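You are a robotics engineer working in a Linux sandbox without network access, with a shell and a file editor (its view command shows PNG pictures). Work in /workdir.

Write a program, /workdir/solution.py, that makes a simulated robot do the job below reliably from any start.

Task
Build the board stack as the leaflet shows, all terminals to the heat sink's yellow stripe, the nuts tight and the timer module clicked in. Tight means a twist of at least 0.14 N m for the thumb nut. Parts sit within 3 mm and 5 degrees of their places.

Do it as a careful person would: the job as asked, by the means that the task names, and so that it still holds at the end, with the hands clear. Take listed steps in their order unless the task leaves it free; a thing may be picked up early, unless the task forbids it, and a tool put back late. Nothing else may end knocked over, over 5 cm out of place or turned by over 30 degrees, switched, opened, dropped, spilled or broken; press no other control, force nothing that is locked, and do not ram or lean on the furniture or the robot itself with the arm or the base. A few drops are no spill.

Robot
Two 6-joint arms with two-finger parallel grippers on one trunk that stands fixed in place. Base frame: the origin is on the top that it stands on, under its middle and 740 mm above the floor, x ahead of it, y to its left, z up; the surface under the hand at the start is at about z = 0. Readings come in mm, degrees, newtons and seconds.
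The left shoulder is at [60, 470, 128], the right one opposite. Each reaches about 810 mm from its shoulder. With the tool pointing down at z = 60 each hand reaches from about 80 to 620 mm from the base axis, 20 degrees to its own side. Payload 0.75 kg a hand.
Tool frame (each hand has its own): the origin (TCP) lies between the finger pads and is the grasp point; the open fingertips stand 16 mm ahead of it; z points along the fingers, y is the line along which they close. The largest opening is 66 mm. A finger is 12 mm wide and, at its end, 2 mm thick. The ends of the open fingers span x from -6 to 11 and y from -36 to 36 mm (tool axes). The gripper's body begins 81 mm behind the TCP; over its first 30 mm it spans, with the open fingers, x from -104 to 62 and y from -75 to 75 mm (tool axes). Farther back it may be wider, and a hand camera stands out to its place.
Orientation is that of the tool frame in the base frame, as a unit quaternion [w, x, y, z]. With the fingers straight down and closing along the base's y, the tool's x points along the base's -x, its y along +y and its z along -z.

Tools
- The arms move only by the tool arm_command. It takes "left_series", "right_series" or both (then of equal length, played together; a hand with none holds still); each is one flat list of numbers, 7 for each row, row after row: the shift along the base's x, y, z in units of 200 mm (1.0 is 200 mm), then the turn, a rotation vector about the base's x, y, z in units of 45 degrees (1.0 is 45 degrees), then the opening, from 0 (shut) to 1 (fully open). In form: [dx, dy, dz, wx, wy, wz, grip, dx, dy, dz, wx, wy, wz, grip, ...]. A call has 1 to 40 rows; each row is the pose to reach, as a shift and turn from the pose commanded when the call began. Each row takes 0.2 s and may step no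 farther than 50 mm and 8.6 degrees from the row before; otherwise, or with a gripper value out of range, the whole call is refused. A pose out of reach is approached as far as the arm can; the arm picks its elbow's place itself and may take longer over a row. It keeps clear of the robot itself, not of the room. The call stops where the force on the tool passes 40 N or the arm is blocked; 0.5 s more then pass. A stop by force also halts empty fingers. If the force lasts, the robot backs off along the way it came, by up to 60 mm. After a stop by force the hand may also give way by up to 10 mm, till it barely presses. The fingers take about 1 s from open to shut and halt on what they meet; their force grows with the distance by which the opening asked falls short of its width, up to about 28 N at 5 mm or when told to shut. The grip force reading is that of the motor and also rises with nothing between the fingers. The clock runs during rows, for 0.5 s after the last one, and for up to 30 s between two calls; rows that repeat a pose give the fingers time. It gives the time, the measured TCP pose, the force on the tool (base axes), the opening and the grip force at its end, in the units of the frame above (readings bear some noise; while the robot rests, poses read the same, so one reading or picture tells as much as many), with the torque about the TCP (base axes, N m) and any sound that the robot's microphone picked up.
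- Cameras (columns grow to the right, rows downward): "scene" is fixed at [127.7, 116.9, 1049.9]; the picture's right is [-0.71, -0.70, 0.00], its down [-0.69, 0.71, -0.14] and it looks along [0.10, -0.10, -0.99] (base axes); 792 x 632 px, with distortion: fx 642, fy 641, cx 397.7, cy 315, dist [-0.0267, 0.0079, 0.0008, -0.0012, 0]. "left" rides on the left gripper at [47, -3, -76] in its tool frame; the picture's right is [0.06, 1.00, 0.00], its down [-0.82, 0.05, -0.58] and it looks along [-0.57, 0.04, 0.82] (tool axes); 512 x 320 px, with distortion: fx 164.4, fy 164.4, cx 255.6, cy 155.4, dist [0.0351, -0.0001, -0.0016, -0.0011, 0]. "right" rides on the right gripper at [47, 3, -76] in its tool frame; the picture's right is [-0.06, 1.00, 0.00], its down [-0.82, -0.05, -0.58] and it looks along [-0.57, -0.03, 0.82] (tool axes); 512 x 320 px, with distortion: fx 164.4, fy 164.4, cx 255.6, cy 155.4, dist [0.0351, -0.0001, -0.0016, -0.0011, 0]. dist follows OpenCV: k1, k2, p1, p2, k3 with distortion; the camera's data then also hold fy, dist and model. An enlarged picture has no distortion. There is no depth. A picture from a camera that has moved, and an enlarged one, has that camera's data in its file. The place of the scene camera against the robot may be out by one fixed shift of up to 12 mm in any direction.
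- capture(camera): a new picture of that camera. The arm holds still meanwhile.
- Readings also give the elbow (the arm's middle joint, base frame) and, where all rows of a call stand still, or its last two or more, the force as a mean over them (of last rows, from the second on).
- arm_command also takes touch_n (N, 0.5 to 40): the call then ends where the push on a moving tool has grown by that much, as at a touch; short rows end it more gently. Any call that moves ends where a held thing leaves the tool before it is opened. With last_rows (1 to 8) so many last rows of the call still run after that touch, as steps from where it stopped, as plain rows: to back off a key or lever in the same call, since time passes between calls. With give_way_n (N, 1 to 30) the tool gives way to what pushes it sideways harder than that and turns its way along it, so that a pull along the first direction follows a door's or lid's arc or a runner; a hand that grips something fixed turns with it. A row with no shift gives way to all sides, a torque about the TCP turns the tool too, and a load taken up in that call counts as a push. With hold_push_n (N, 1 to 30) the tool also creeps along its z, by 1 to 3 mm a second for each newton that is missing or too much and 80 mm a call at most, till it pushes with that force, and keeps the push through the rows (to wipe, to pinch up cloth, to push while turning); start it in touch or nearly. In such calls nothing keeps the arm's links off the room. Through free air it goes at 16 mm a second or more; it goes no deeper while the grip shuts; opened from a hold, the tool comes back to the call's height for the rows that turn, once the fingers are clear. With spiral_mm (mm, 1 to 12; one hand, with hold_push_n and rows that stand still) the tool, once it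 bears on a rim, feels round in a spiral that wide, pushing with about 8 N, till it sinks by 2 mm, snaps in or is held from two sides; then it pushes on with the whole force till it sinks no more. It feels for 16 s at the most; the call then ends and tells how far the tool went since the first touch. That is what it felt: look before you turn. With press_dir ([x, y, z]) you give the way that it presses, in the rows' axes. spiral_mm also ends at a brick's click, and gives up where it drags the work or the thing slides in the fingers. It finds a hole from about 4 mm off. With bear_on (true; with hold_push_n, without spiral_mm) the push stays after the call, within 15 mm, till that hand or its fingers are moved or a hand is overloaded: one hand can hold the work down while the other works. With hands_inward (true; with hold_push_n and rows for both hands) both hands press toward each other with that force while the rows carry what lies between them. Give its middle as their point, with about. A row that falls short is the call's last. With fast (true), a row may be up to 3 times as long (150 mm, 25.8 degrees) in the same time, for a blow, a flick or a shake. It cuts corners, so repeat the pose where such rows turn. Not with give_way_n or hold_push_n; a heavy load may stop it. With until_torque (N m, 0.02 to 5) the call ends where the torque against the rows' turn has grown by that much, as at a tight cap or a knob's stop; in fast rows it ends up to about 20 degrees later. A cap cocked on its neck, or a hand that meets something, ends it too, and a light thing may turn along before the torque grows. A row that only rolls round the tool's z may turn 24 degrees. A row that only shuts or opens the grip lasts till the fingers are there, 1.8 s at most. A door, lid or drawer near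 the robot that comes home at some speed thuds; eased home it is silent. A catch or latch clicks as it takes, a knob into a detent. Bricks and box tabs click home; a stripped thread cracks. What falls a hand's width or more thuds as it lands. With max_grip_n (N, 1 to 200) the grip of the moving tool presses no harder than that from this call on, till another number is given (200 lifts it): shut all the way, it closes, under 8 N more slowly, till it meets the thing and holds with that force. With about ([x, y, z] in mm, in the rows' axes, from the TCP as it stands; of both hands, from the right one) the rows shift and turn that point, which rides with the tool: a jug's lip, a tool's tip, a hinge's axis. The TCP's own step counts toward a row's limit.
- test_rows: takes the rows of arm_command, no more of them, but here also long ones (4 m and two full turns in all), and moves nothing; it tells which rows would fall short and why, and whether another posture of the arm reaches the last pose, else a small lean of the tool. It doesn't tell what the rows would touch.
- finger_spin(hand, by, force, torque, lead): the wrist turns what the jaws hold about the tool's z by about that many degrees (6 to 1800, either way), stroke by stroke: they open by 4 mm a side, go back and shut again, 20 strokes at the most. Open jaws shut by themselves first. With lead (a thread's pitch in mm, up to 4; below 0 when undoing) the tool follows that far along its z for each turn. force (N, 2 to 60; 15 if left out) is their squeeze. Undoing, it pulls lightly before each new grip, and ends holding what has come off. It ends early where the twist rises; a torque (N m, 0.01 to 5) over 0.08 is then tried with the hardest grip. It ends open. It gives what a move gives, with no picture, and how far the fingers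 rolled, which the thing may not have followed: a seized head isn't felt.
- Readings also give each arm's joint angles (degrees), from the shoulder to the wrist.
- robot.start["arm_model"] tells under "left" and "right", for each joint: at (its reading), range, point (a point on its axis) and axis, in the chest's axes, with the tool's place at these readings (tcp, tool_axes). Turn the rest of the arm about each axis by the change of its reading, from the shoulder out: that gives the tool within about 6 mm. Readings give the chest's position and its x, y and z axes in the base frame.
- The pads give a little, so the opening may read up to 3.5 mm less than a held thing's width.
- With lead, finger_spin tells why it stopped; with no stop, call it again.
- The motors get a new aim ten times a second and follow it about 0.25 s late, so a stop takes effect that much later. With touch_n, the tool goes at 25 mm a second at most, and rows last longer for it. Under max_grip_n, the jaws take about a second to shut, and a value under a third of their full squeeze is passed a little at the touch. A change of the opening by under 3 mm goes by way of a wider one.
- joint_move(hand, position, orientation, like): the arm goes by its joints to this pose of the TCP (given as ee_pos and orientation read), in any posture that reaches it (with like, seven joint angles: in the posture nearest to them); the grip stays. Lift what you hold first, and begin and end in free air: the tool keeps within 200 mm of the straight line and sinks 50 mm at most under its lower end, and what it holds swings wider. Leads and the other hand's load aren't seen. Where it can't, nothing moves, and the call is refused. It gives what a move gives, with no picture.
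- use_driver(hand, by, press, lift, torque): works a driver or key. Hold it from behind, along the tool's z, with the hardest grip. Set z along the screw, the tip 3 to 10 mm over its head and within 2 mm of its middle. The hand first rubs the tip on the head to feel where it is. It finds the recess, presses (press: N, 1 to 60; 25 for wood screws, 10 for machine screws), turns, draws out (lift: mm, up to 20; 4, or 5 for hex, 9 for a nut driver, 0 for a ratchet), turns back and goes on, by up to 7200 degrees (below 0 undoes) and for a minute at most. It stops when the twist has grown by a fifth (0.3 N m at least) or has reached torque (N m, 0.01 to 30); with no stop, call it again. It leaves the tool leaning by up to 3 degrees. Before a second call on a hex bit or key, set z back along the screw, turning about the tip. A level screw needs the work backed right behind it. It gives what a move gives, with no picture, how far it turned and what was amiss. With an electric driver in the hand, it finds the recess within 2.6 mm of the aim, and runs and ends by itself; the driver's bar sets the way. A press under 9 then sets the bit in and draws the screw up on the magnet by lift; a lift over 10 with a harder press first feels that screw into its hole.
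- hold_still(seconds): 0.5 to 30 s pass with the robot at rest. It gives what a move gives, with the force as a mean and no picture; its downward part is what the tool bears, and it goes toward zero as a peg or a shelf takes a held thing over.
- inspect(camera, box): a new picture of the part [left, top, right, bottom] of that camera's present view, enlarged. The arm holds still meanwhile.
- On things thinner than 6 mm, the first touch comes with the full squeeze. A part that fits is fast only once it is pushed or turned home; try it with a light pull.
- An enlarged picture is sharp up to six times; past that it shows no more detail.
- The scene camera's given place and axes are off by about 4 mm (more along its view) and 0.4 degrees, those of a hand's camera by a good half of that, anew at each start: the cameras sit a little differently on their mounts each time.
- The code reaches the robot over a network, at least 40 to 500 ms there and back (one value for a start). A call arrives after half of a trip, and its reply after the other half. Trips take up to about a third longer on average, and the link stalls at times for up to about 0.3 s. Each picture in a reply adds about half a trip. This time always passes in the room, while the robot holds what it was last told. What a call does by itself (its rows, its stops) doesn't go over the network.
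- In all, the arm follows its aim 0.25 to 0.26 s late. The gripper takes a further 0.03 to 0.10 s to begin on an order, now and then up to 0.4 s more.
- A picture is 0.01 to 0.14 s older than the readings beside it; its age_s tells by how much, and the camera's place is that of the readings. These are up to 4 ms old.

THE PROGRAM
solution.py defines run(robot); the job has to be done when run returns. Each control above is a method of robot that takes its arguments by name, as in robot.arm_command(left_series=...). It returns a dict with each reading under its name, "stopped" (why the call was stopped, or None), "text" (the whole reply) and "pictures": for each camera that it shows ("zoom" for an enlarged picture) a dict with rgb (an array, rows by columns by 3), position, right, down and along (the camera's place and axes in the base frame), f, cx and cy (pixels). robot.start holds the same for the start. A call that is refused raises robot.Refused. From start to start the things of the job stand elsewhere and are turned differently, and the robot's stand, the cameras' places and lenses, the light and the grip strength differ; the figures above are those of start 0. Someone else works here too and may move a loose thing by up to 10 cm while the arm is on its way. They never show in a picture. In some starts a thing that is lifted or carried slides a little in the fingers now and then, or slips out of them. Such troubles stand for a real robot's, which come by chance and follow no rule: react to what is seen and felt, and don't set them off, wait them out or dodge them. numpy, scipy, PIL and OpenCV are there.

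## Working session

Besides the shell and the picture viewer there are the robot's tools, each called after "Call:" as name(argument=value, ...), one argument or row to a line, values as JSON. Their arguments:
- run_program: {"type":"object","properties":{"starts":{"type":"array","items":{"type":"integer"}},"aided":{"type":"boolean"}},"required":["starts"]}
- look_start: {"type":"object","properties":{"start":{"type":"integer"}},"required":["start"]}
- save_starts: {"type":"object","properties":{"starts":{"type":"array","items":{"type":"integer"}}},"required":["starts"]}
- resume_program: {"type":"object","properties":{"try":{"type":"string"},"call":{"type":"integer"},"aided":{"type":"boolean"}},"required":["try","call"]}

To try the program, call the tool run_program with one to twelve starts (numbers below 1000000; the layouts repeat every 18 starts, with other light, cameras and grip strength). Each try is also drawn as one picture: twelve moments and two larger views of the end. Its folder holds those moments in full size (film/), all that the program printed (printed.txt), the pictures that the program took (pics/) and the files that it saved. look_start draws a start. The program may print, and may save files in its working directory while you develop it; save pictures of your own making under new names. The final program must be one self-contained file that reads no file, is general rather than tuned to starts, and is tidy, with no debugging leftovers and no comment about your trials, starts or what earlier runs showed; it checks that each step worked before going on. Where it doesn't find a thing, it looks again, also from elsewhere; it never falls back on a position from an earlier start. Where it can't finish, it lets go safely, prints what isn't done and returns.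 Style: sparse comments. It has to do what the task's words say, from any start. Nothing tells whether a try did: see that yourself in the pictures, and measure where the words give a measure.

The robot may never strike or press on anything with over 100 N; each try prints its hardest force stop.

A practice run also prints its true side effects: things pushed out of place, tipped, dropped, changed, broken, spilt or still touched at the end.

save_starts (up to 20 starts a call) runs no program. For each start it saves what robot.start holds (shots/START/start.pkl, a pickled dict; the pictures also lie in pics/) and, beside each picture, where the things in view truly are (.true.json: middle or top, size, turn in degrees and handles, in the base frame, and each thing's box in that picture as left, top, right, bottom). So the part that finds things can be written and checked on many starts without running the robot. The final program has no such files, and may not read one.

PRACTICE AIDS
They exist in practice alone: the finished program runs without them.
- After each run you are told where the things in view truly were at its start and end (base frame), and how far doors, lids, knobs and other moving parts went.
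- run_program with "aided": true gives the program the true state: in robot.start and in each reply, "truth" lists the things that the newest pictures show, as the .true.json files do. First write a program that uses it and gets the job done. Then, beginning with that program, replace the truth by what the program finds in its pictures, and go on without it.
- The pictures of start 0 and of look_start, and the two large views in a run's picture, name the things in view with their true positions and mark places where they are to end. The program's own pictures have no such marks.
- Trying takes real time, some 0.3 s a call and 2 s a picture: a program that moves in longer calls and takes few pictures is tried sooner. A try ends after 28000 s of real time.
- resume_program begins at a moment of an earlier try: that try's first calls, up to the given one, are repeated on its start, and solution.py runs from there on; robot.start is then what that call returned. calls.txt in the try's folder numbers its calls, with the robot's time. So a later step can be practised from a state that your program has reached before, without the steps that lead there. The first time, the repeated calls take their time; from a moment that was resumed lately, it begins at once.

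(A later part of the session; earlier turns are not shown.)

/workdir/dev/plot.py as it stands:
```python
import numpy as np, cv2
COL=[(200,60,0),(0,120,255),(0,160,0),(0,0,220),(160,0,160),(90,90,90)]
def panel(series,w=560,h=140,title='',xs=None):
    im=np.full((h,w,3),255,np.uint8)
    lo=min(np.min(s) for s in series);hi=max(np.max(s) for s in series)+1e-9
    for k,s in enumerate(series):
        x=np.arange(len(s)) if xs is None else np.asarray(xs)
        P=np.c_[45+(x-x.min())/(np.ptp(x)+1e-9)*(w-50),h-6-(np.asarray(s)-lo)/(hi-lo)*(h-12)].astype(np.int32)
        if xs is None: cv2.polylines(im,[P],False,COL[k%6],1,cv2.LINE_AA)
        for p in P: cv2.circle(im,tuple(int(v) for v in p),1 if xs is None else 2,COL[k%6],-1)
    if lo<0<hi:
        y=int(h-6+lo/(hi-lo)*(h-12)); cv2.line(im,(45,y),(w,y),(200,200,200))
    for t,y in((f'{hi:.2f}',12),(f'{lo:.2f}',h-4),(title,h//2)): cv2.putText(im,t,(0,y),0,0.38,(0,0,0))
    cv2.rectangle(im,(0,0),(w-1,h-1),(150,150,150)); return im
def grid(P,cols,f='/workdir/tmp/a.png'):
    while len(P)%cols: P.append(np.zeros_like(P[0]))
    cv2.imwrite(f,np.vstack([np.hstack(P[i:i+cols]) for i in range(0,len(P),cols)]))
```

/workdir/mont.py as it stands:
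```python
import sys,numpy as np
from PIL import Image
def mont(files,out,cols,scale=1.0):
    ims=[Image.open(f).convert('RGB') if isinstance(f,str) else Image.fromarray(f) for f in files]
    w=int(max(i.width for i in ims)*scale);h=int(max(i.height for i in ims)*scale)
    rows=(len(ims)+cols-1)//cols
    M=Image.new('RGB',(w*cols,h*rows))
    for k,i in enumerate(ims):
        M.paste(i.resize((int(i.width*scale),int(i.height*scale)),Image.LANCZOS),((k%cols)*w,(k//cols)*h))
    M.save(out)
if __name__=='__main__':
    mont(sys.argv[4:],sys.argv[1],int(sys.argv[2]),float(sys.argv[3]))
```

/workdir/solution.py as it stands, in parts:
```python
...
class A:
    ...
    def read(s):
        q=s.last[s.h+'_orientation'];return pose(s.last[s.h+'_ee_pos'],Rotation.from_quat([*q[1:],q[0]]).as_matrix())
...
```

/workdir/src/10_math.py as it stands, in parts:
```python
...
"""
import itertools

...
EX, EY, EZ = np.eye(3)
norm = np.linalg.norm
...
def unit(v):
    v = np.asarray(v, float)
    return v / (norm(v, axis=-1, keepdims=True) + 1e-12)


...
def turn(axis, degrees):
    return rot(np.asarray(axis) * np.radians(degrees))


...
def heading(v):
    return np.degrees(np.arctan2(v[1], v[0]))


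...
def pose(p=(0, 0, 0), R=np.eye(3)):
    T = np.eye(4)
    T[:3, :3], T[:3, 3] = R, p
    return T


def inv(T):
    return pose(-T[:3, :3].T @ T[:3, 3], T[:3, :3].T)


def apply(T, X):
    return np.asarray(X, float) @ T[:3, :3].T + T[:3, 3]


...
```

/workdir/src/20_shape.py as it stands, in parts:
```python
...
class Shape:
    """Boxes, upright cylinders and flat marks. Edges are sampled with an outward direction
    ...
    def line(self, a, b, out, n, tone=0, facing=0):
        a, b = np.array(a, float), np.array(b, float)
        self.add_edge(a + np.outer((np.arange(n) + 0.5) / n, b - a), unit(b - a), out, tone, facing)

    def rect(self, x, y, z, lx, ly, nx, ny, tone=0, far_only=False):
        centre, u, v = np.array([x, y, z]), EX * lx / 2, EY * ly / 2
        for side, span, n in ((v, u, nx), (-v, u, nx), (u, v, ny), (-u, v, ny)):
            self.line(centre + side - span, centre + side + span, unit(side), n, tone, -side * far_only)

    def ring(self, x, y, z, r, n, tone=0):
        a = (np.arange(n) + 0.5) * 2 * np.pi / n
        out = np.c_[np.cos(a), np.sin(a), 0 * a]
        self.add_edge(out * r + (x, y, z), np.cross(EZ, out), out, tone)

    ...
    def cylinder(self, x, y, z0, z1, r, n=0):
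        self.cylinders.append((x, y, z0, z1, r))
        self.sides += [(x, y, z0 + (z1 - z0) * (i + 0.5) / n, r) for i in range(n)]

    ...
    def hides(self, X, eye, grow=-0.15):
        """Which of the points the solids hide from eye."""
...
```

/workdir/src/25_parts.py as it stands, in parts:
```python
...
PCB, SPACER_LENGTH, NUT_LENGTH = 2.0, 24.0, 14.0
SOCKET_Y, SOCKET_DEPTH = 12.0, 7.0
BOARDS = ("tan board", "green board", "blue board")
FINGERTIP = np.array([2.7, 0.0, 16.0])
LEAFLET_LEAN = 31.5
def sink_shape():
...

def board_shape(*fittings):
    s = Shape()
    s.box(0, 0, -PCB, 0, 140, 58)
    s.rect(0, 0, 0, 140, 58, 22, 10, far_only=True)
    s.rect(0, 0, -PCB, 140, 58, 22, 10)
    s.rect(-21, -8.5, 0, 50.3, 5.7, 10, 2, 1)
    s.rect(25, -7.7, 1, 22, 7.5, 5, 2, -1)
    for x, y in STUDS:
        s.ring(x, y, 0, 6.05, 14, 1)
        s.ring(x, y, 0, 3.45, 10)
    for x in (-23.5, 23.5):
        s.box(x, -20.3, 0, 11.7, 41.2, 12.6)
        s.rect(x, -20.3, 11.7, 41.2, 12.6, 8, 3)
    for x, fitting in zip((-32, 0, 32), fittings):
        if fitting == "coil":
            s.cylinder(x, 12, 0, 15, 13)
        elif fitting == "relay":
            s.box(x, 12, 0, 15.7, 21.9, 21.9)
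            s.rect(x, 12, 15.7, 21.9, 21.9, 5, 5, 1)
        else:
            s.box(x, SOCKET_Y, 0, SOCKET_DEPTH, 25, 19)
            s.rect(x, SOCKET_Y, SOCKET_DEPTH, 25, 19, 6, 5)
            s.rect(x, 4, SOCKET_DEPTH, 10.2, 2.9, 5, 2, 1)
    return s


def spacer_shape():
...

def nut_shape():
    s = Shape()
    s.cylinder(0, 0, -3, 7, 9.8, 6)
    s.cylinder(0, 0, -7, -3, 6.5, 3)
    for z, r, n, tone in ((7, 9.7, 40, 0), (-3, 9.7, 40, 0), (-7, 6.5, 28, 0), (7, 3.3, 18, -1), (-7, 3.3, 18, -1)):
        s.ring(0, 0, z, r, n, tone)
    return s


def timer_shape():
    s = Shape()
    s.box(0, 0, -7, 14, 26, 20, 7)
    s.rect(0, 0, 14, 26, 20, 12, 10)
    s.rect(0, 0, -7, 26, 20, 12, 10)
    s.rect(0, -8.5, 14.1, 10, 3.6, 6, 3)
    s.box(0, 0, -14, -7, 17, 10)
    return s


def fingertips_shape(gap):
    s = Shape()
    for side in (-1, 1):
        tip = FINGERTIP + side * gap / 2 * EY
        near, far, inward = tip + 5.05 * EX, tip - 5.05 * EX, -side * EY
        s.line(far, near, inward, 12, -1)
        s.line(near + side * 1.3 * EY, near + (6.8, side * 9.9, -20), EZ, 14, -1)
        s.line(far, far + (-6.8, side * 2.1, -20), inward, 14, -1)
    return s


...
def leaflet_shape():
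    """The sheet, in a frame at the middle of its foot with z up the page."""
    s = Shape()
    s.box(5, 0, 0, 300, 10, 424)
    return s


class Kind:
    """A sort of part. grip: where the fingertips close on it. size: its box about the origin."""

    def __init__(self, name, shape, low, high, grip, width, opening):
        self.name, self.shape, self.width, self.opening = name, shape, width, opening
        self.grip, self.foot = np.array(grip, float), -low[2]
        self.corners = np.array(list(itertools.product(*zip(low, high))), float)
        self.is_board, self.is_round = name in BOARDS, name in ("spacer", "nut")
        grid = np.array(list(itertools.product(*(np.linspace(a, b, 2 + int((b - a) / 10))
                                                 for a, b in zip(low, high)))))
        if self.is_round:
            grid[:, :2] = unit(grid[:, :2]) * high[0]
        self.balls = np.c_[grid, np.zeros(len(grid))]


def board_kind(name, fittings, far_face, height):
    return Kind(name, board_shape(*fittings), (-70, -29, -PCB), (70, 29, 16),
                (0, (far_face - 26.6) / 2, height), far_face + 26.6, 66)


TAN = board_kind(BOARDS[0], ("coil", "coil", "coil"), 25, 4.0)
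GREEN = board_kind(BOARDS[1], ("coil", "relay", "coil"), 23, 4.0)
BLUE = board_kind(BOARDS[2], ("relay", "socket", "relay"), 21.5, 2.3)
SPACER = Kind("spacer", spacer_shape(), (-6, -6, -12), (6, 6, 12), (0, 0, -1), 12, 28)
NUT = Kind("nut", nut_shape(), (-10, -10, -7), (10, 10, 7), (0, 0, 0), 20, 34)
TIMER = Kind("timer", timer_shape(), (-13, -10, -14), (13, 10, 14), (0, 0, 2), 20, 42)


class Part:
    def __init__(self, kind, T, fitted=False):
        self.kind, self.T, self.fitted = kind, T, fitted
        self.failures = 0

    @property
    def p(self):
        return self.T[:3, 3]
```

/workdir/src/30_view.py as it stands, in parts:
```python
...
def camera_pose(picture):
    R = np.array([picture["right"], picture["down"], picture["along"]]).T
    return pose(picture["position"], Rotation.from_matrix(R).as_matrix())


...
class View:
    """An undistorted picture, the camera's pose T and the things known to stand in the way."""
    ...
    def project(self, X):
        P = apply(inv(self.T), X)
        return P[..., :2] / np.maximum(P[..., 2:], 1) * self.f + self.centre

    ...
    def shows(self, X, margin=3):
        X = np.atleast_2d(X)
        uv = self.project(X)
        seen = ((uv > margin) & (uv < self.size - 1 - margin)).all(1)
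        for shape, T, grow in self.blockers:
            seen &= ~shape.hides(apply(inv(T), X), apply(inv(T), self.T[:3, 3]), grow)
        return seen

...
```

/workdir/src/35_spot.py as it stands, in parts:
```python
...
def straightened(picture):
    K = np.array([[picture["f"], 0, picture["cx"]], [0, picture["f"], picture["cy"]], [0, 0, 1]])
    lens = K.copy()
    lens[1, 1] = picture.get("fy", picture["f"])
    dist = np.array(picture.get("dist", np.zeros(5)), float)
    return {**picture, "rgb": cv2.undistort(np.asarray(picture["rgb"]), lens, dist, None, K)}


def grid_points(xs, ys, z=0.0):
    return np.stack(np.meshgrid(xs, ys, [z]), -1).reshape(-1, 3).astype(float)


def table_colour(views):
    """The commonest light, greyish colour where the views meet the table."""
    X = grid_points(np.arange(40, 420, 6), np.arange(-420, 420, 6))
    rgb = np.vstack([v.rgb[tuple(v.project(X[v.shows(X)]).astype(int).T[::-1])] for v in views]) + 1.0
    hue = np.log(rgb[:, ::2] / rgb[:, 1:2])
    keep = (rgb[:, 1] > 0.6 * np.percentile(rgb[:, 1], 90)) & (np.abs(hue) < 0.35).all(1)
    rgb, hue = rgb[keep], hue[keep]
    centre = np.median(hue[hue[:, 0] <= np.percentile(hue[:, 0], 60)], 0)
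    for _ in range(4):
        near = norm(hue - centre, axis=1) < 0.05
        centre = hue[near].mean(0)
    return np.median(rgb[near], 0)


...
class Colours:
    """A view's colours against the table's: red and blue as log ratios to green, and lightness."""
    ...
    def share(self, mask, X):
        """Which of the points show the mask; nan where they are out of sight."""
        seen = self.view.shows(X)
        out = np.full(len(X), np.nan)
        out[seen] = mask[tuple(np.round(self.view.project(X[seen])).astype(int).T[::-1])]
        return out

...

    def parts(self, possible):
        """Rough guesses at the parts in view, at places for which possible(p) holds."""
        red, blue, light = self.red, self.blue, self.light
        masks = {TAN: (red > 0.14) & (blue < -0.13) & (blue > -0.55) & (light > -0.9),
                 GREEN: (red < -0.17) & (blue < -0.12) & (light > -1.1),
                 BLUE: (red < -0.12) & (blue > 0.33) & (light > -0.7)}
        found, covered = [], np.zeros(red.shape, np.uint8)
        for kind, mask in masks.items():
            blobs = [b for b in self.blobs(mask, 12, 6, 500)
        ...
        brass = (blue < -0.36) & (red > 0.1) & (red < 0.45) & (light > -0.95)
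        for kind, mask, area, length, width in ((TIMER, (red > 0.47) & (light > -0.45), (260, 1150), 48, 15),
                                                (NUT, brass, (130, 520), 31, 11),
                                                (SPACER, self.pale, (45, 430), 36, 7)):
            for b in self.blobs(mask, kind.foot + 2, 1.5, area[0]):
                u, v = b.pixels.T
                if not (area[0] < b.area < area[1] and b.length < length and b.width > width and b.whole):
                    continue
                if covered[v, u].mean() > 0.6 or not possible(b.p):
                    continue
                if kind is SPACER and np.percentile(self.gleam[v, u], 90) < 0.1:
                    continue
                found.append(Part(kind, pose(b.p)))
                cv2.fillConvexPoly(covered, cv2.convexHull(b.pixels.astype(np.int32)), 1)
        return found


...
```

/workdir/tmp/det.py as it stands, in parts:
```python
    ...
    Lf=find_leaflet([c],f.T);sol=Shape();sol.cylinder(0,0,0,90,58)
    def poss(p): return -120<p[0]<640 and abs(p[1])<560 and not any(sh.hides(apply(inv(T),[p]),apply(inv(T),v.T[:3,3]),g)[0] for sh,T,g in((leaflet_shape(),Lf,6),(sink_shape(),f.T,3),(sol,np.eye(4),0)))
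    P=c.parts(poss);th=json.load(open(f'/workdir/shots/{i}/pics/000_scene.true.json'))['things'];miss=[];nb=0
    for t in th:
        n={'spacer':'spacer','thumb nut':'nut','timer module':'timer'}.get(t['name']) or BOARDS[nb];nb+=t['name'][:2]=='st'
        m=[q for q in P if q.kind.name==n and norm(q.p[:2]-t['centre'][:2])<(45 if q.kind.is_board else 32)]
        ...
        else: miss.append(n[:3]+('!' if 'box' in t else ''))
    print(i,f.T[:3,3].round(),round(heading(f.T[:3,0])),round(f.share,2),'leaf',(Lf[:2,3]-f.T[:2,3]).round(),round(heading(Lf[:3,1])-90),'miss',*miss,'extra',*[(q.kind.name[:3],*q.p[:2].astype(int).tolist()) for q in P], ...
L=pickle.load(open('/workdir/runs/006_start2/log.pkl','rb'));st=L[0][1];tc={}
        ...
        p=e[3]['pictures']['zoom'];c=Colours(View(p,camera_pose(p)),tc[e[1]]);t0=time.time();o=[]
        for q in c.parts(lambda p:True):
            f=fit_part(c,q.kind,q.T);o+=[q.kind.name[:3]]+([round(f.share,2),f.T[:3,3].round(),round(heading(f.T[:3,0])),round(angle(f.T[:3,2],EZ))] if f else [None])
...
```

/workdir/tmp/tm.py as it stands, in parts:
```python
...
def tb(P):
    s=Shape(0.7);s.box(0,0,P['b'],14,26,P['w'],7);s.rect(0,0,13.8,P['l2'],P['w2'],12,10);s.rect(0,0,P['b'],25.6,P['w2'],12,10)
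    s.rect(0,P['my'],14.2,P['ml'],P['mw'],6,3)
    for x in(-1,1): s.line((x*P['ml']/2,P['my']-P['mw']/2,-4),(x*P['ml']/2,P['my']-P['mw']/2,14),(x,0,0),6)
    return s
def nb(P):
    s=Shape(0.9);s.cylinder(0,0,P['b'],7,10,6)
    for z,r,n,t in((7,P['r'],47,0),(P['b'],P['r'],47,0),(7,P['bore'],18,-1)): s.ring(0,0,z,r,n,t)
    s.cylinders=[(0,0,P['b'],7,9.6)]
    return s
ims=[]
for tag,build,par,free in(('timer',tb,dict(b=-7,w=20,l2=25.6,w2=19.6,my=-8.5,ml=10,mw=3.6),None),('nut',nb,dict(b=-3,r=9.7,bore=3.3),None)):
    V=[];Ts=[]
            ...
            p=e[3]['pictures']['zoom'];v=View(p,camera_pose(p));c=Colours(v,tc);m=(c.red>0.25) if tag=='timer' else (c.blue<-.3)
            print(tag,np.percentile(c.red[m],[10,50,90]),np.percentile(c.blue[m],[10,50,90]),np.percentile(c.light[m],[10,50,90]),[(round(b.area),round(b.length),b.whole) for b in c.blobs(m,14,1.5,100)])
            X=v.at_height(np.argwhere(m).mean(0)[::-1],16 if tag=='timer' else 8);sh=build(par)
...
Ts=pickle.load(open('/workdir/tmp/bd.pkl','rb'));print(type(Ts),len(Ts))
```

View /workdir/tmp/a.png

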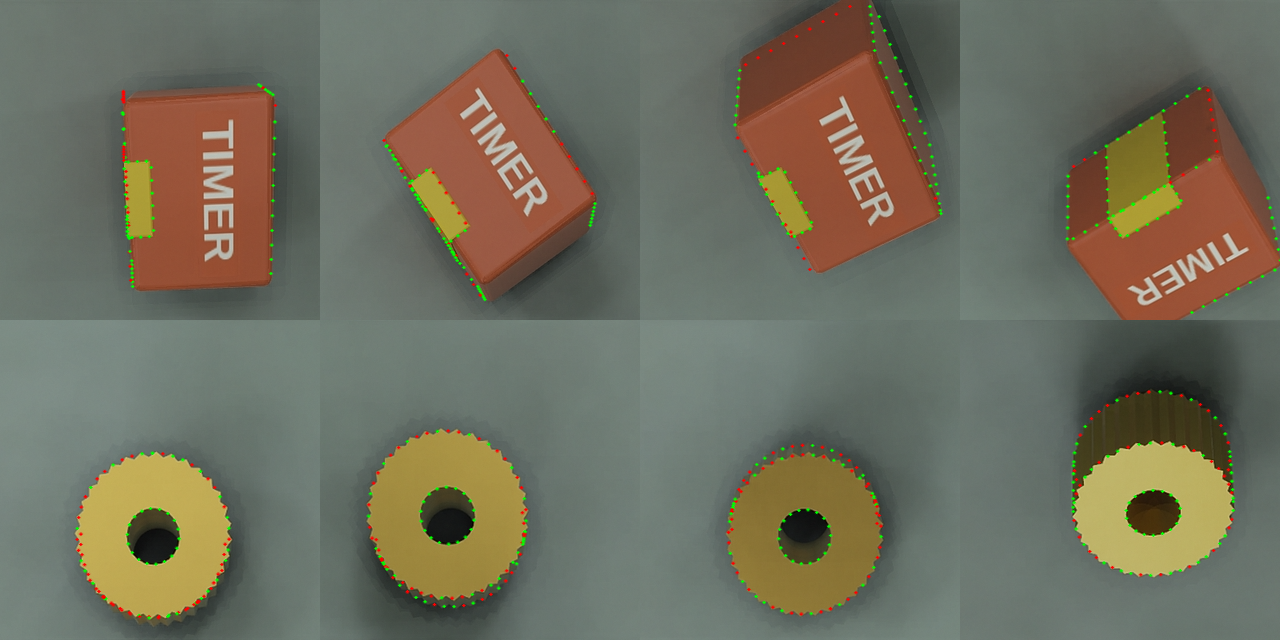

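```bash
cd /workdir; python3 - <<'E'
s=open('/workdir/tmp/tm.py').read()
s=s.replace("s.box(0,0,P['b'],14,26,P['w'],7);s.rect(0,0,13.8,P['l2'],P['w2'],12,10);s.rect(0,0,P['b'],25.6,P['w2'],12,10)","s.box(0,0,P['b'],13.7,25.4,P['w'],7);s.rect(0,0,13.7,25.4,P['w'],12,10);s.rect(0,0,P['b'],25.4,P['w'],12,10)")
s=s.replace("dict(b=-7,w=20,l2=25.6,w2=19.6,","dict(b=-7,w=19.4,")
s=s.replace("(7,P['r'],47,0),(P['b'],P['r'],47,0)","(7,9.65,47,0),(P['b'],9.65,47,0)").replace("P['b'],7,10,6","P['b'],7,P['r'],6").replace("r=9.7,bore","r=9.9,bore")
s=s.replace("            print(tag,np.perc","            0 and print(tag,np.perc")
s+='''
par,TT=Ts if isinstance(Ts[0],dict) else Ts[::-1]
print(type(TT),len(TT),type(par))
'''
open('/workdir/tmp/tm.py','w').write(s)
E
python3 tmp/tm.py; cat tmp/bd.py | head -30
```

```text
[120. 135. 128.]
0.8125 [ 118.47 -214.98   11.95] -9.232171785827424
0.8205128205128205 [ 119.76 -221.07    9.29] -10.155236430256277
0.8061224489795918 [ 111.59 -210.53   19.  ] -9.204715863901518
0.8818181818181818 [ 113.59 -211.76   15.32] -8.942590204635906
median px 0.486 b=-8.61(0.32), w=19.85(0.05), my=-8.45(0.03), ml=9.98(0.06), mw=3.79(0.05)
0.9894736842105263 [ 309.87 -425.23    0.78] -1.085460414159642
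0.9897959183673469 [ 310.94 -415.1     6.21] -99.86977259848841
0.9795918367346939 [ 313.13 -423.29    4.97] 19.999987749536164
0.9313725490196079 [ 313.1  -420.53    6.36] 79.89259103854158
median px 0.908 b=-1.51(0.12), r=9.67(0.03), bore=3.30(0.02)
[120. 129. 119.]
<class 'tuple'> 2
<class 'list'> 21 <class 'list'>
import sys; sys.path.insert(0,'/workdir/dev')
from tools import *
L=pickle.load(open('/workdir/runs/006_start2/log.pkl','rb'));th=L[0][1]['truth']
def build(p):
    s=Shape(); s.box(0,0,0,2,p['l'],p['w']); s.rect(0,0,2,p['l'],p['w'],24,12)
    for a in(-1,1):
        s.box(a*p['tx'],p['ty'],2,p['tz'],p['tl'],p['tw']); s.rect(a*p['tx'],p['ty'],p['tz'],p['tl'],p['tw'],8,3)
        for b in(-1,1):
            s.ring(a*63,b*p['py'],2,p['ro'],12,1); s.ring(a*63,b*p['py'],2,p['ri'],10,-1)
    return s
par=dict(l=140,w=58,py=22,ro=6,ri=3.6,tx=23,ty=-22,tz=14,tl=42,tw=10)
V=[];TS=[];tags=[];sh=build(par)
for e in L:
    if e[0]!='pic' or e[2] not in('tan','green','blue'): continue
    t=th[('tan','green','blue').index(e[2])];p=e[3]['pictures']['zoom'];v=View(p,camera_pose(p));F=[]
    for a in range(0,360,45) if t['tilt'] else [0]:
        R=turn(turn(EZ,a)@EX,t['tilt'])@turn(EZ,t['yaw']);T=pose(t['centre']-R[:,2]*9,R)
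        F+=[Fit([v],sh,T,[15]*3+[8]*3,r,start=v.slide(sh,T,16)) for r in(3,6)]
    f=max(F,key=lambda f:f.share);V.append(v);TS.append(f.T);tags.append(e[2]);print(round(f.share,2),end=' ')
par,TS=bundle(V,TS,build,par,list(par))
pickle.dump((TS,tags),open('/workdir/tmp/bd.pkl','wb'))
out=[]
for c in('tan','green','blue'):
  for z in(2,{'tan':15,'green':18,'blue':12}[c]):
    g=np.stack([*np.meshgrid(np.arange(-75,75,.2),np.arange(32,-32,-.2)),np.full((320,750),z)],-1)
    im=np.median([cv2.remap(v.rgb,*v.project(apply(T,g)).astype(np.float32).transpose(2,0,1),2) for v,T,t in zip(V,TS,tags) if t==c],0).astype(np.uint8)
    im[10::50,::5]=(255,0,0);im[::5,25::50]=(255,0,0);im[160,::2]=255;im[::2,375]=255
    out.append(im)
mont(out,'/workdir/tmp/a.png',2)
```

```bash
cd /workdir; python3 - <<'E'
p='/workdir/src/25_parts.py';s=open(p).read()
a=s.index('def nut_shape');b=s.index('def fingertips_shape')
s=s[:a]+'''def nut_shape():
    s = Shape(slack=0.9)
    s.cylinder(0, 0, -1.7, 7, 9.65, 6)
    s.cylinder(0, 0, -7, -1.7, 6, 3)
    for z, r, n, tone in ((7, 9.65, 47, 0), (-1.7, 9.65, 47, 0), (-7, 6, 28, 0), (7, 3.3, 22, 0), (-7, 3.3, 22, 0)):
        s.ring(0, 0, z, r, n, tone)
    return s


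def timer_shape():
    s = Shape(slack=0.7)
    s.box(0, 0, -8, 13.7, 25.5, 19.7, 7)
    s.rect(0, 0, 13.7, 25.5, 19.7, 12, 10)
    s.rect(0, 0, -8, 25.5, 19.7, 12, 10)
    s.rect(0, -8.45, 14.2, 10, 3.8, 8, 4)
    for x in (-5, 5):
        s.line((x, -10.35, -4), (x, -10.35, 14), (x, 0, 0), 6)
    s.box(0, 0, -14, -8, 17, 10)
    return s


'''+s[b:]
open(p,'w').write(s)
E
cat > tmp/col2.py <<'E'
import sys,json; sys.path.insert(0,'/workdir/dev')
from tools import *
L=pickle.load(open('/workdir/runs/006_start2/log.pkl','rb'));st=L[0][1]
p=straightened(st['pictures']['left']);tc=table_colour([View(p,camera_pose(p))])
TS,tags=pickle.load(open('/workdir/tmp/bd.pkl','rb'))
X=np.array([(s*x,y,2) for s in(-1,1) for x in(55,60,65) for y in(-10,-5,0,5,10)]);XT=np.array([(x,-15.5,13.7) for x in(-40,-30,-20,-10,10,20,30,40)])
E=[e for e in L if e[0]=='pic' and e[2] in('tan','green','blue')]
for e,T in zip(E,TS):
    p=e[3]['pictures']['zoom'];c=Colours(View(p,camera_pose(p)),tc)
    print(e[2],*[np.array([np.nanmedian(c.share(m,apply(T,Y))) for m in(c.red,c.blue,c.light)]) for Y in(X,XT)])
ims=[]
for i in range(18):
    s=pickle.load(open(f'/workdir/shots/{i}/start.pkl','rb'));p=straightened(s['pictures']['scene']);v=View(p,camera_pose(p));c=Colours(v,table_colour([v]))
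    th=json.load(open(f'/workdir/shots/{i}/pics/000_scene.true.json'))['things'];o=[]
    for t in th[:3]:
        u,w=v.project(t['centre']).astype(int);im=np.pad(v.rgb,((200,200),(200,200),(0,0)))[w+145:w+255,u+145:u+255]
        ims.append(im if im.shape==(110,110,3) else np.zeros((110,110,3),np.uint8))
mont(ims[0::3]+ims[1::3]+ims[2::3],'/workdir/tmp/a.png',9,1.2)
E
python3 tmp/col2.py
```

```text
tan [ 0.18 -0.22  0.07] [-0.25 -0.28 -0.16]
tan [ 0.15 -0.13  0.17] [-0.23 -0.27 -0.21]
tan [ 0.17 -0.19  0.06] [-0.26 -0.28 -0.21]
tan [ 0.17 -0.19  0.14] [-0.24 -0.27 -0.15]
tan [ 0.18 -0.24  0.01] [-0.25 -0.29 -0.24]
tan [ 0.17 -0.2   0.2 ] [-0.25 -0.29 -0.12]
tan [ 0.18 -0.23  0.11] [-0.24 -0.28 -0.12]
green [-0.29 -0.31 -0.25] [-0.28 -0.32 -0.24]
green [-0.29 -0.29 -0.25] [-0.28 -0.32 -0.22]
green [-0.28 -0.28 -0.27] [-0.25 -0.28 -0.22]
green [-0.21 -0.24 -0.21] [-0.26 -0.3  -0.2 ]
green [-0.24 -0.25 -0.12] [-0.22 -0.26 -0.1 ]
green [-0.21 -0.24 -0.16] [-0.24 -0.28 -0.19]
green [-0.28 -0.31 -0.13] [-0.27 -0.3  -0.1 ]
blue [-0.16  0.39 -0.01] [-0.23 -0.26 -0.24]
blue [-0.24  0.45 -0.05] [-0.25 -0.28 -0.2 ]
blue [-0.1   0.34  0.04] [-0.23 -0.26 -0.17]
blue [-0.19  0.41 -0.03] [-0.28 -0.31 -0.31]
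blue [-0.13  0.38 -0.07] [-0.23 -0.26 -0.29]
blue [-0.25  0.44 -0.09] [-0.27 -0.3  -0.25]
blue [-0.28  0.47 -0.01] [-0.3  -0.34 -0.28]
```

View /workdir/tmp/a.png

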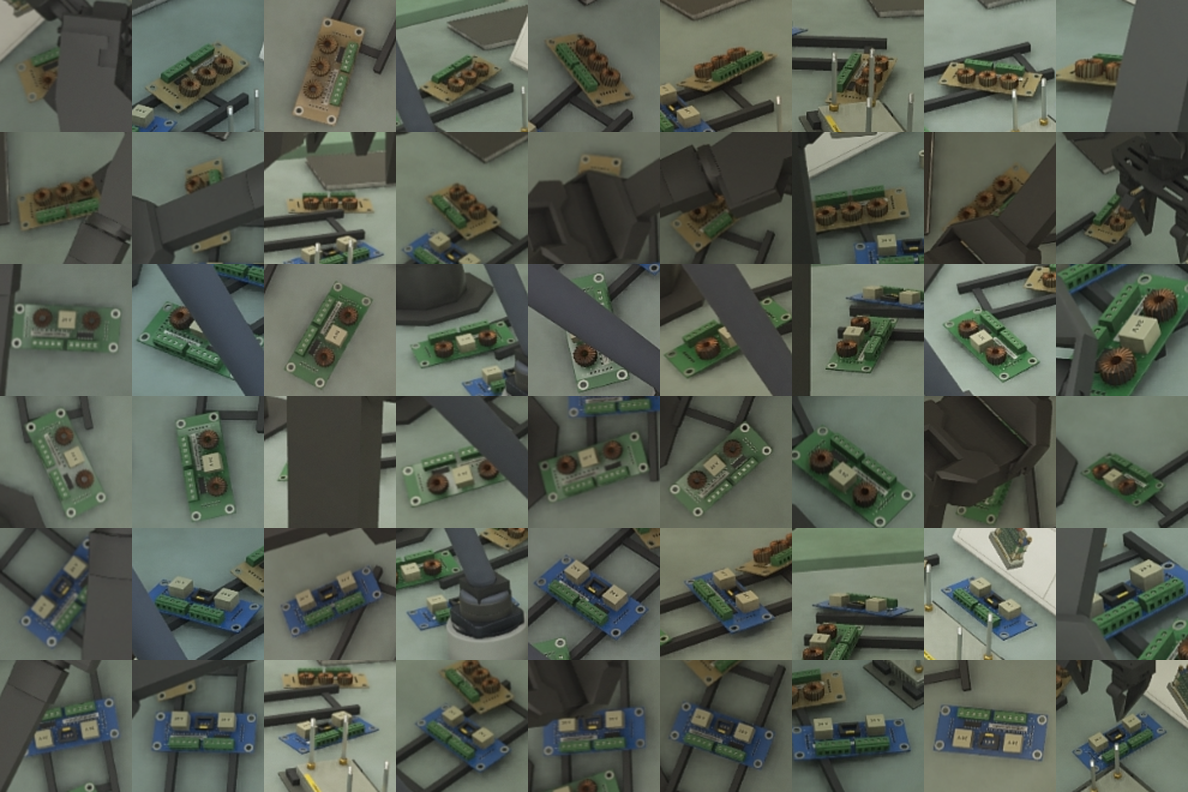

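```bash
cd /workdir; python3 - <<'E'
p='/workdir/src/25_parts.py';s=open(p).read()
a=s.index('class Kind:')
s=s[:a]+'''class Kind:
    """A sort of part: its box from low to high, the point where the pads take it, its widths
    along x and y at that point, and the room that the open fingers leave round it."""

    def __init__(self, name, shape, low, high, grip, widths, room, fittings=()):
        self.name, self.shape, self.widths, self.room, self.fittings = name, shape, widths, room, fittings
        self.grip, self.foot, self.top = np.array(grip, float), -low[2], high[2]
        self.is_board, self.is_round = bool(fittings), widths[0] == widths[1]
        self.spins = range(0, 360, 15 if self.is_round else 180 if self.is_board else 90)
        grid = np.array(list(itertools.product(*(np.linspace(a, b, 2 + int((b - a) / 12))
                                                 for a, b in zip(low, high)))))
        if self.is_round:
            grid[:, :2] = unit(grid[:, :2]) * high[0]
        self.hull, self.radius = grid, norm(grid, axis=1).max()

    def width(self, direction):
        return self.widths[int(abs(direction[1]) > abs(direction[0]))]


def board_kind(name, fittings, far_face, height):
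    return Kind(name, board_shape(fittings), (-70, -29, -PCB), (70, 29, 16),
                (0, (far_face - 26.6) / 2, height), (140, far_face + 26.6), 18, fittings)


TAN = board_kind("tan board", ("coil", "coil", "coil"), 25, 9.0)
GREEN = board_kind("green board", ("coil", "relay", "coil"), 23, 9.0)
BLUE = board_kind("blue board", ("relay", "socket", "relay"), 21.5, 7.0)
SPACER = Kind("spacer", spacer_shape(), (-6, -6, -12), (6, 6, 12), (0, 0, 4), (12, 12), 16)
NUT = Kind("thumb nut", nut_shape(), (-10, -10, -7), (10, 10, 7), (0, 0, 4.5), (20, 20), 14)
TIMER = Kind("timer module", timer_shape(), (-13, -10, -14), (13, 10, 14), (0, 0, 5), (26, 20), 20)


class Part:
    def __init__(self, kind, T):
        self.kind, self.T, self.fitted, self.failures = kind, T, False, 0

    @property
    def p(self):
        return self.T[:3, 3]


'''
s=s.replace('def board_shape(*fittings)','def board_shape(fittings)').replace('BOARDS = ("tan board", "green board", "blue board")\n','')
s=s.replace("for x, fitting in zip((-32, 0, 32), fittings)","for x, fitting in zip(FITTINGS_X, fittings)").replace("SOCKET_Y, SOCKET_DEPTH = 12.0, 7.0","FITTINGS_X, SOCKET_Y, SOCKET_TOP = (-32, 0, 32), 12.0, 7.0").replace('SOCKET_DEPTH','SOCKET_TOP')
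open(p,'w').write(s)

p='/workdir/src/35_spot.py';s=open(p).read()
a=s.index('    def parts(self, possible):');b=s.index('        brass = ')
s=s[:a]+'''    def boards(self, possible):
        """Where each board's pattern of colours fits best, with how well it does."""
        red, blue, light = self.red, self.blue, self.light
        green = (red < -0.12) & (blue < -0.12) & (light > -1.2)
        masks = {TAN: ((red > 0.11) & (red < 0.36) & (blue < -0.1) & (blue > -0.55) & (light > -0.6), 8),
                 GREEN: (green, 8), BLUE: ((blue > 0.2) & (red < 0) & (light > -0.5), 10), "terminals": (green, 16),
                 "coil": ((red > 0.16) & (light < -0.1), 19), "relay": ((red > 0.03) & (red < 0.2) & (blue < -0.05) & (light > -0.3), 21)}
        seen = TABLE[self.view.shows(TABLE + 10 * EZ)]
        if not len(seen):
            return []
        xs, ys = (np.arange(a - 20, b + 21, CELL) for a, b in zip(seen.min(0)[:2], seen.max(0)[:2]))
        X = grid_points(xs, ys)
        layers = {name: np.nan_to_num(self.share(mask, X + z * EZ)).reshape(len(ys), -1).astype(np.float32)
                  for name, (mask, z) in masks.items()}
        allowed, found = possible(X + 10 * EZ), []
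        for kind in (TAN, GREEN, BLUE):
            scores = []
            for yaw in range(0, 360, 10):
                ends, terminals, *fittings = (np.maximum(cv2.filter2D(layers[name], -1, kernel, borderType=0), 0)
                                              for name, kernel in board_pattern(kind, yaw))
                scores.append(((ends + 0.02) * terminals * np.mean(fittings, 0)).ravel() ** (1 / 3) * allowed)
            yaw, at = np.unravel_index(np.argmax(scores), np.shape(scores))
            found.append((scores[yaw][at], Part(kind, pose(X[at] + 9 * EZ, turn(EZ, 10 * yaw)))))
        return sorted(found, key=lambda f: -f[0])

    def parts(self, possible):
        """Rough guesses at the parts in view, at places that possible(points) allows."""
        red, blue, light = self.red, self.blue, self.light
        found, covered = [], np.zeros(red.shape, np.uint8)
        for score, part in self.boards(possible):
            if score > 0.3 and all(norm(part.p - other.p) > 55 for other in found):
                found.append(part)
                hull = self.view.project(apply(part.T, part.kind.hull * (1.05, 1.1, 1)))
                cv2.fillConvexPoly(covered, cv2.convexHull(hull.astype(np.int32)), 1)
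'''+s[b:]
s=s.replace("or not possible(b.p):","or not possible(b.p[None])[0]:")
s=s.replace('''def table_colour(views):''','''CELL = 4
TABLE = grid_points(np.arange(-140, 660, CELL), np.arange(-600, 600, CELL))


@functools.cache
def board_pattern(kind, yaw):
    """Kernels that weigh a plan view for the board's bare ends, terminals and fittings."""
    def kernel(*patches):
        X = np.vstack([grid_points(np.arange(x - w, x + w + 1), np.arange(y - h, y + h + 1)) for x, y, w, h in patches])
        X = X @ turn(EZ, yaw).T
        return (np.histogram2d(X[:, 1], X[:, 0], [np.arange(-25.5, 26) * CELL] * 2)[0] / len(X)).astype(np.float32)

    around = kernel((-84, 0, 5, 25), (84, 0, 5, 25), (0, 42, 60, 4), (0, -44, 60, 4))
    pattern = [(kind, kernel((-59, 0, 9, 24), (59, 0, 9, 24)) - around), ("terminals", kernel((0, -20, 42, 5)) - around)]
    return pattern + [(name, kernel(*[(x, 12, 9, 9) for x, f in zip(FITTINGS_X, kind.fittings) if f == name]) - around)
                      for name in ("coil", "relay") if name in kind.fittings]


def table_colour(views):''')
open(p,'w').write(s)
p='/workdir/src/10_math.py';s=open(p).read().replace('import itertools','import functools\nimport itertools');open(p,'w').write(s)
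s=open('/workdir/tmp/det.py').read()
a=s.index('    def poss');b=s.index('    P=c.parts')
s=s[:a]+"    def poss(p): return (p[:,0]>-140)&(p[:,0]<660)&(abs(p[:,1])<600)&~np.any([sh.hides(apply(inv(T),p),apply(inv(T),v.T[:3,3]),g) for sh,T,g in((leaflet_shape(),Lf,6),(sink_shape(),f.T,1),(sol,np.eye(4),0))],0)\n"+s[b:]
s=s.replace("{'spacer':'spacer','thumb nut':'nut','timer module':'timer'}.get(t['name']) or BOARDS[nb]","t['name'] if t['name'][:2]!='st' else (TAN,GREEN,BLUE)[nb].name").replace("lambda p:True","lambda p:np.ones(len(p),bool)")
s=s.replace("print(i,f.T[:3,3].round(),round(heading(f.T[:3,0])),round(f.share,2),'leaf',(Lf[:2,3]-f.T[:2,3]).round(),round(heading(Lf[:3,1])-90),","print(i,*[f'{q.kind.name[:3]}{x:.2f}' for x,q in c.boards(poss)],")
open('/workdir/tmp/det.py','w').write(s)
E
python3 tmp/det.py
```

```text
0 gre0.65 blu0.54 tan0.38 miss extra 4.9
1 blu0.88 tan0.87 gre0.54 miss extra ('spa', 266, 219) ('spa', 153, 36) 4.0
2 blu0.85 gre0.84 tan0.80 miss extra 4.2
3 tan0.80 gre0.69 blu0.25 miss gre! blu! spa spa! spa! spa! tim! extra ('gre', 8, 208) ('spa', -6, 124) 4.0
4 blu0.90 tan0.84 gre0.41 miss gre! extra ('spa', -11, 139) 3.3
5 blu0.82 tan0.74 gre0.51 miss spa! extra ('spa', 473, -219) ('spa', 351, -322) ('spa', 367, -345) 3.8
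6 gre0.74 tan0.66 blu0.49 miss spa! extra 3.7
7 tan0.88 gre0.87 blu0.81 miss spa extra ('spa', 349, -132) 4.4
8 gre0.68 blu0.56 tan0.35 miss spa! spa! spa! thu! thu! extra 3.7
9 tan0.71 gre0.69 blu0.66 miss spa spa extra 3.4
10 blu0.88 gre0.77 tan0.33 miss thu! extra ('spa', 326, 359) 3.1
11 tan0.76 blu0.75 gre0.31 miss gre! extra ('spa', 470, -28) 3.1
12 blu0.87 tan0.73 gre0.50 miss thu extra ('spa', 545, 432) 3.0
13 blu0.83 gre0.78 tan0.24 miss tan! spa extra ('spa', 324, 313) 3.3
14 blu0.86 gre0.72 tan0.50 miss extra ('tim', 465, 35) ('spa', 465, 65) ('spa', 466, 4) ('spa', 458, -73) 3.9
15 gre0.87 blu0.86 tan0.73 miss thu! extra ('spa', 420, -19) ('spa', 214, 106) 3.9
16 blu0.81 gre0.31 tan0.26 miss tan! gre! extra 4.0
17 blu0.83 gre0.73 tan0.61 miss spa thu extra 4.0
tan tan None 0.8
tan tan 0.55 [145. 260.  12.] 11 18 0.6
tan tan 0.84 [144. 255.   9.] 14 13 0.8
tan tan None 0.8
tan tan None 0.7
tan tan None 0.7
tan tan None 0.7
green gre 0.95 [179.  91.  -1.] -180 2 0.6
green gre 0.98 [181.  94.  -0.] -180 2 0.7
green gre 0.99 [176.  90.  -1.] -180 1 0.8
green gre 0.94 [178.  95.  -2.] 180 2 0.7
green gre 0.93 [172.  92.  -1.] 180 2 0.8
green gre 0.66 [170.  92.  -0.] -180 3 0.8
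green gre 0.95 [176.  90.  -1.] -180 2 0.6
blue blu 0.89 [321. 350.  10.] -38 7 0.7
blue blu 0.94 [326. 348.  11.] -38 7 0.6
blue blu 0.88 [319. 345.  10.] -38 7 thu 0.96 [333. 134.   5.] 0 0 0.8
blue blu 0.91 [325. 354.  12.] -38 6 0.7
blue blu 0.91 [321. 353.  11.] -38 6 0.8
blue blu 0.97 [325. 348.  12.] -38 6 0.7
blue blu 0.83 [325. 346.   8.] -38 7 0.7
spacer spa 0.96 [ 261. -230.   11.] 0 1 0.3
spacer spa 0.99 [ 261. -234.   13.] 0 0 0.3
spacer spa 0.87 [ 261. -232.   14.] 0 2 0.4
spacer spa 0.79 [ 260. -230.   15.] 0 1 0.3
lying spa 0.6 [ 458. -380.    7.] -101 91 0.3
lying spa 0.72 [ 454. -384.    9.] -100 91 0.3
lying spa 0.67 [ 459. -373.   10.] -98 90 0.3
lying spa 0.59 [ 455. -385.   10.] -99 90 0.3
nut thu 0.93 [ 310. -426.    3.] 0 0 0.2
nut thu 0.96 [ 311. -415.    7.] 0 0 0.2
nut thu 0.96 [ 313. -423.    6.] 0 0 0.2
nut thu 1.0 [ 313. -419.    8.] 0 0 0.2
timer tim 0.74 [ 118. -215.   12.] -9 1 0.6
timer tim 0.76 [ 120. -221.   12.] -11 0 0.5
timer 0.2
timer thu None 0.6
```

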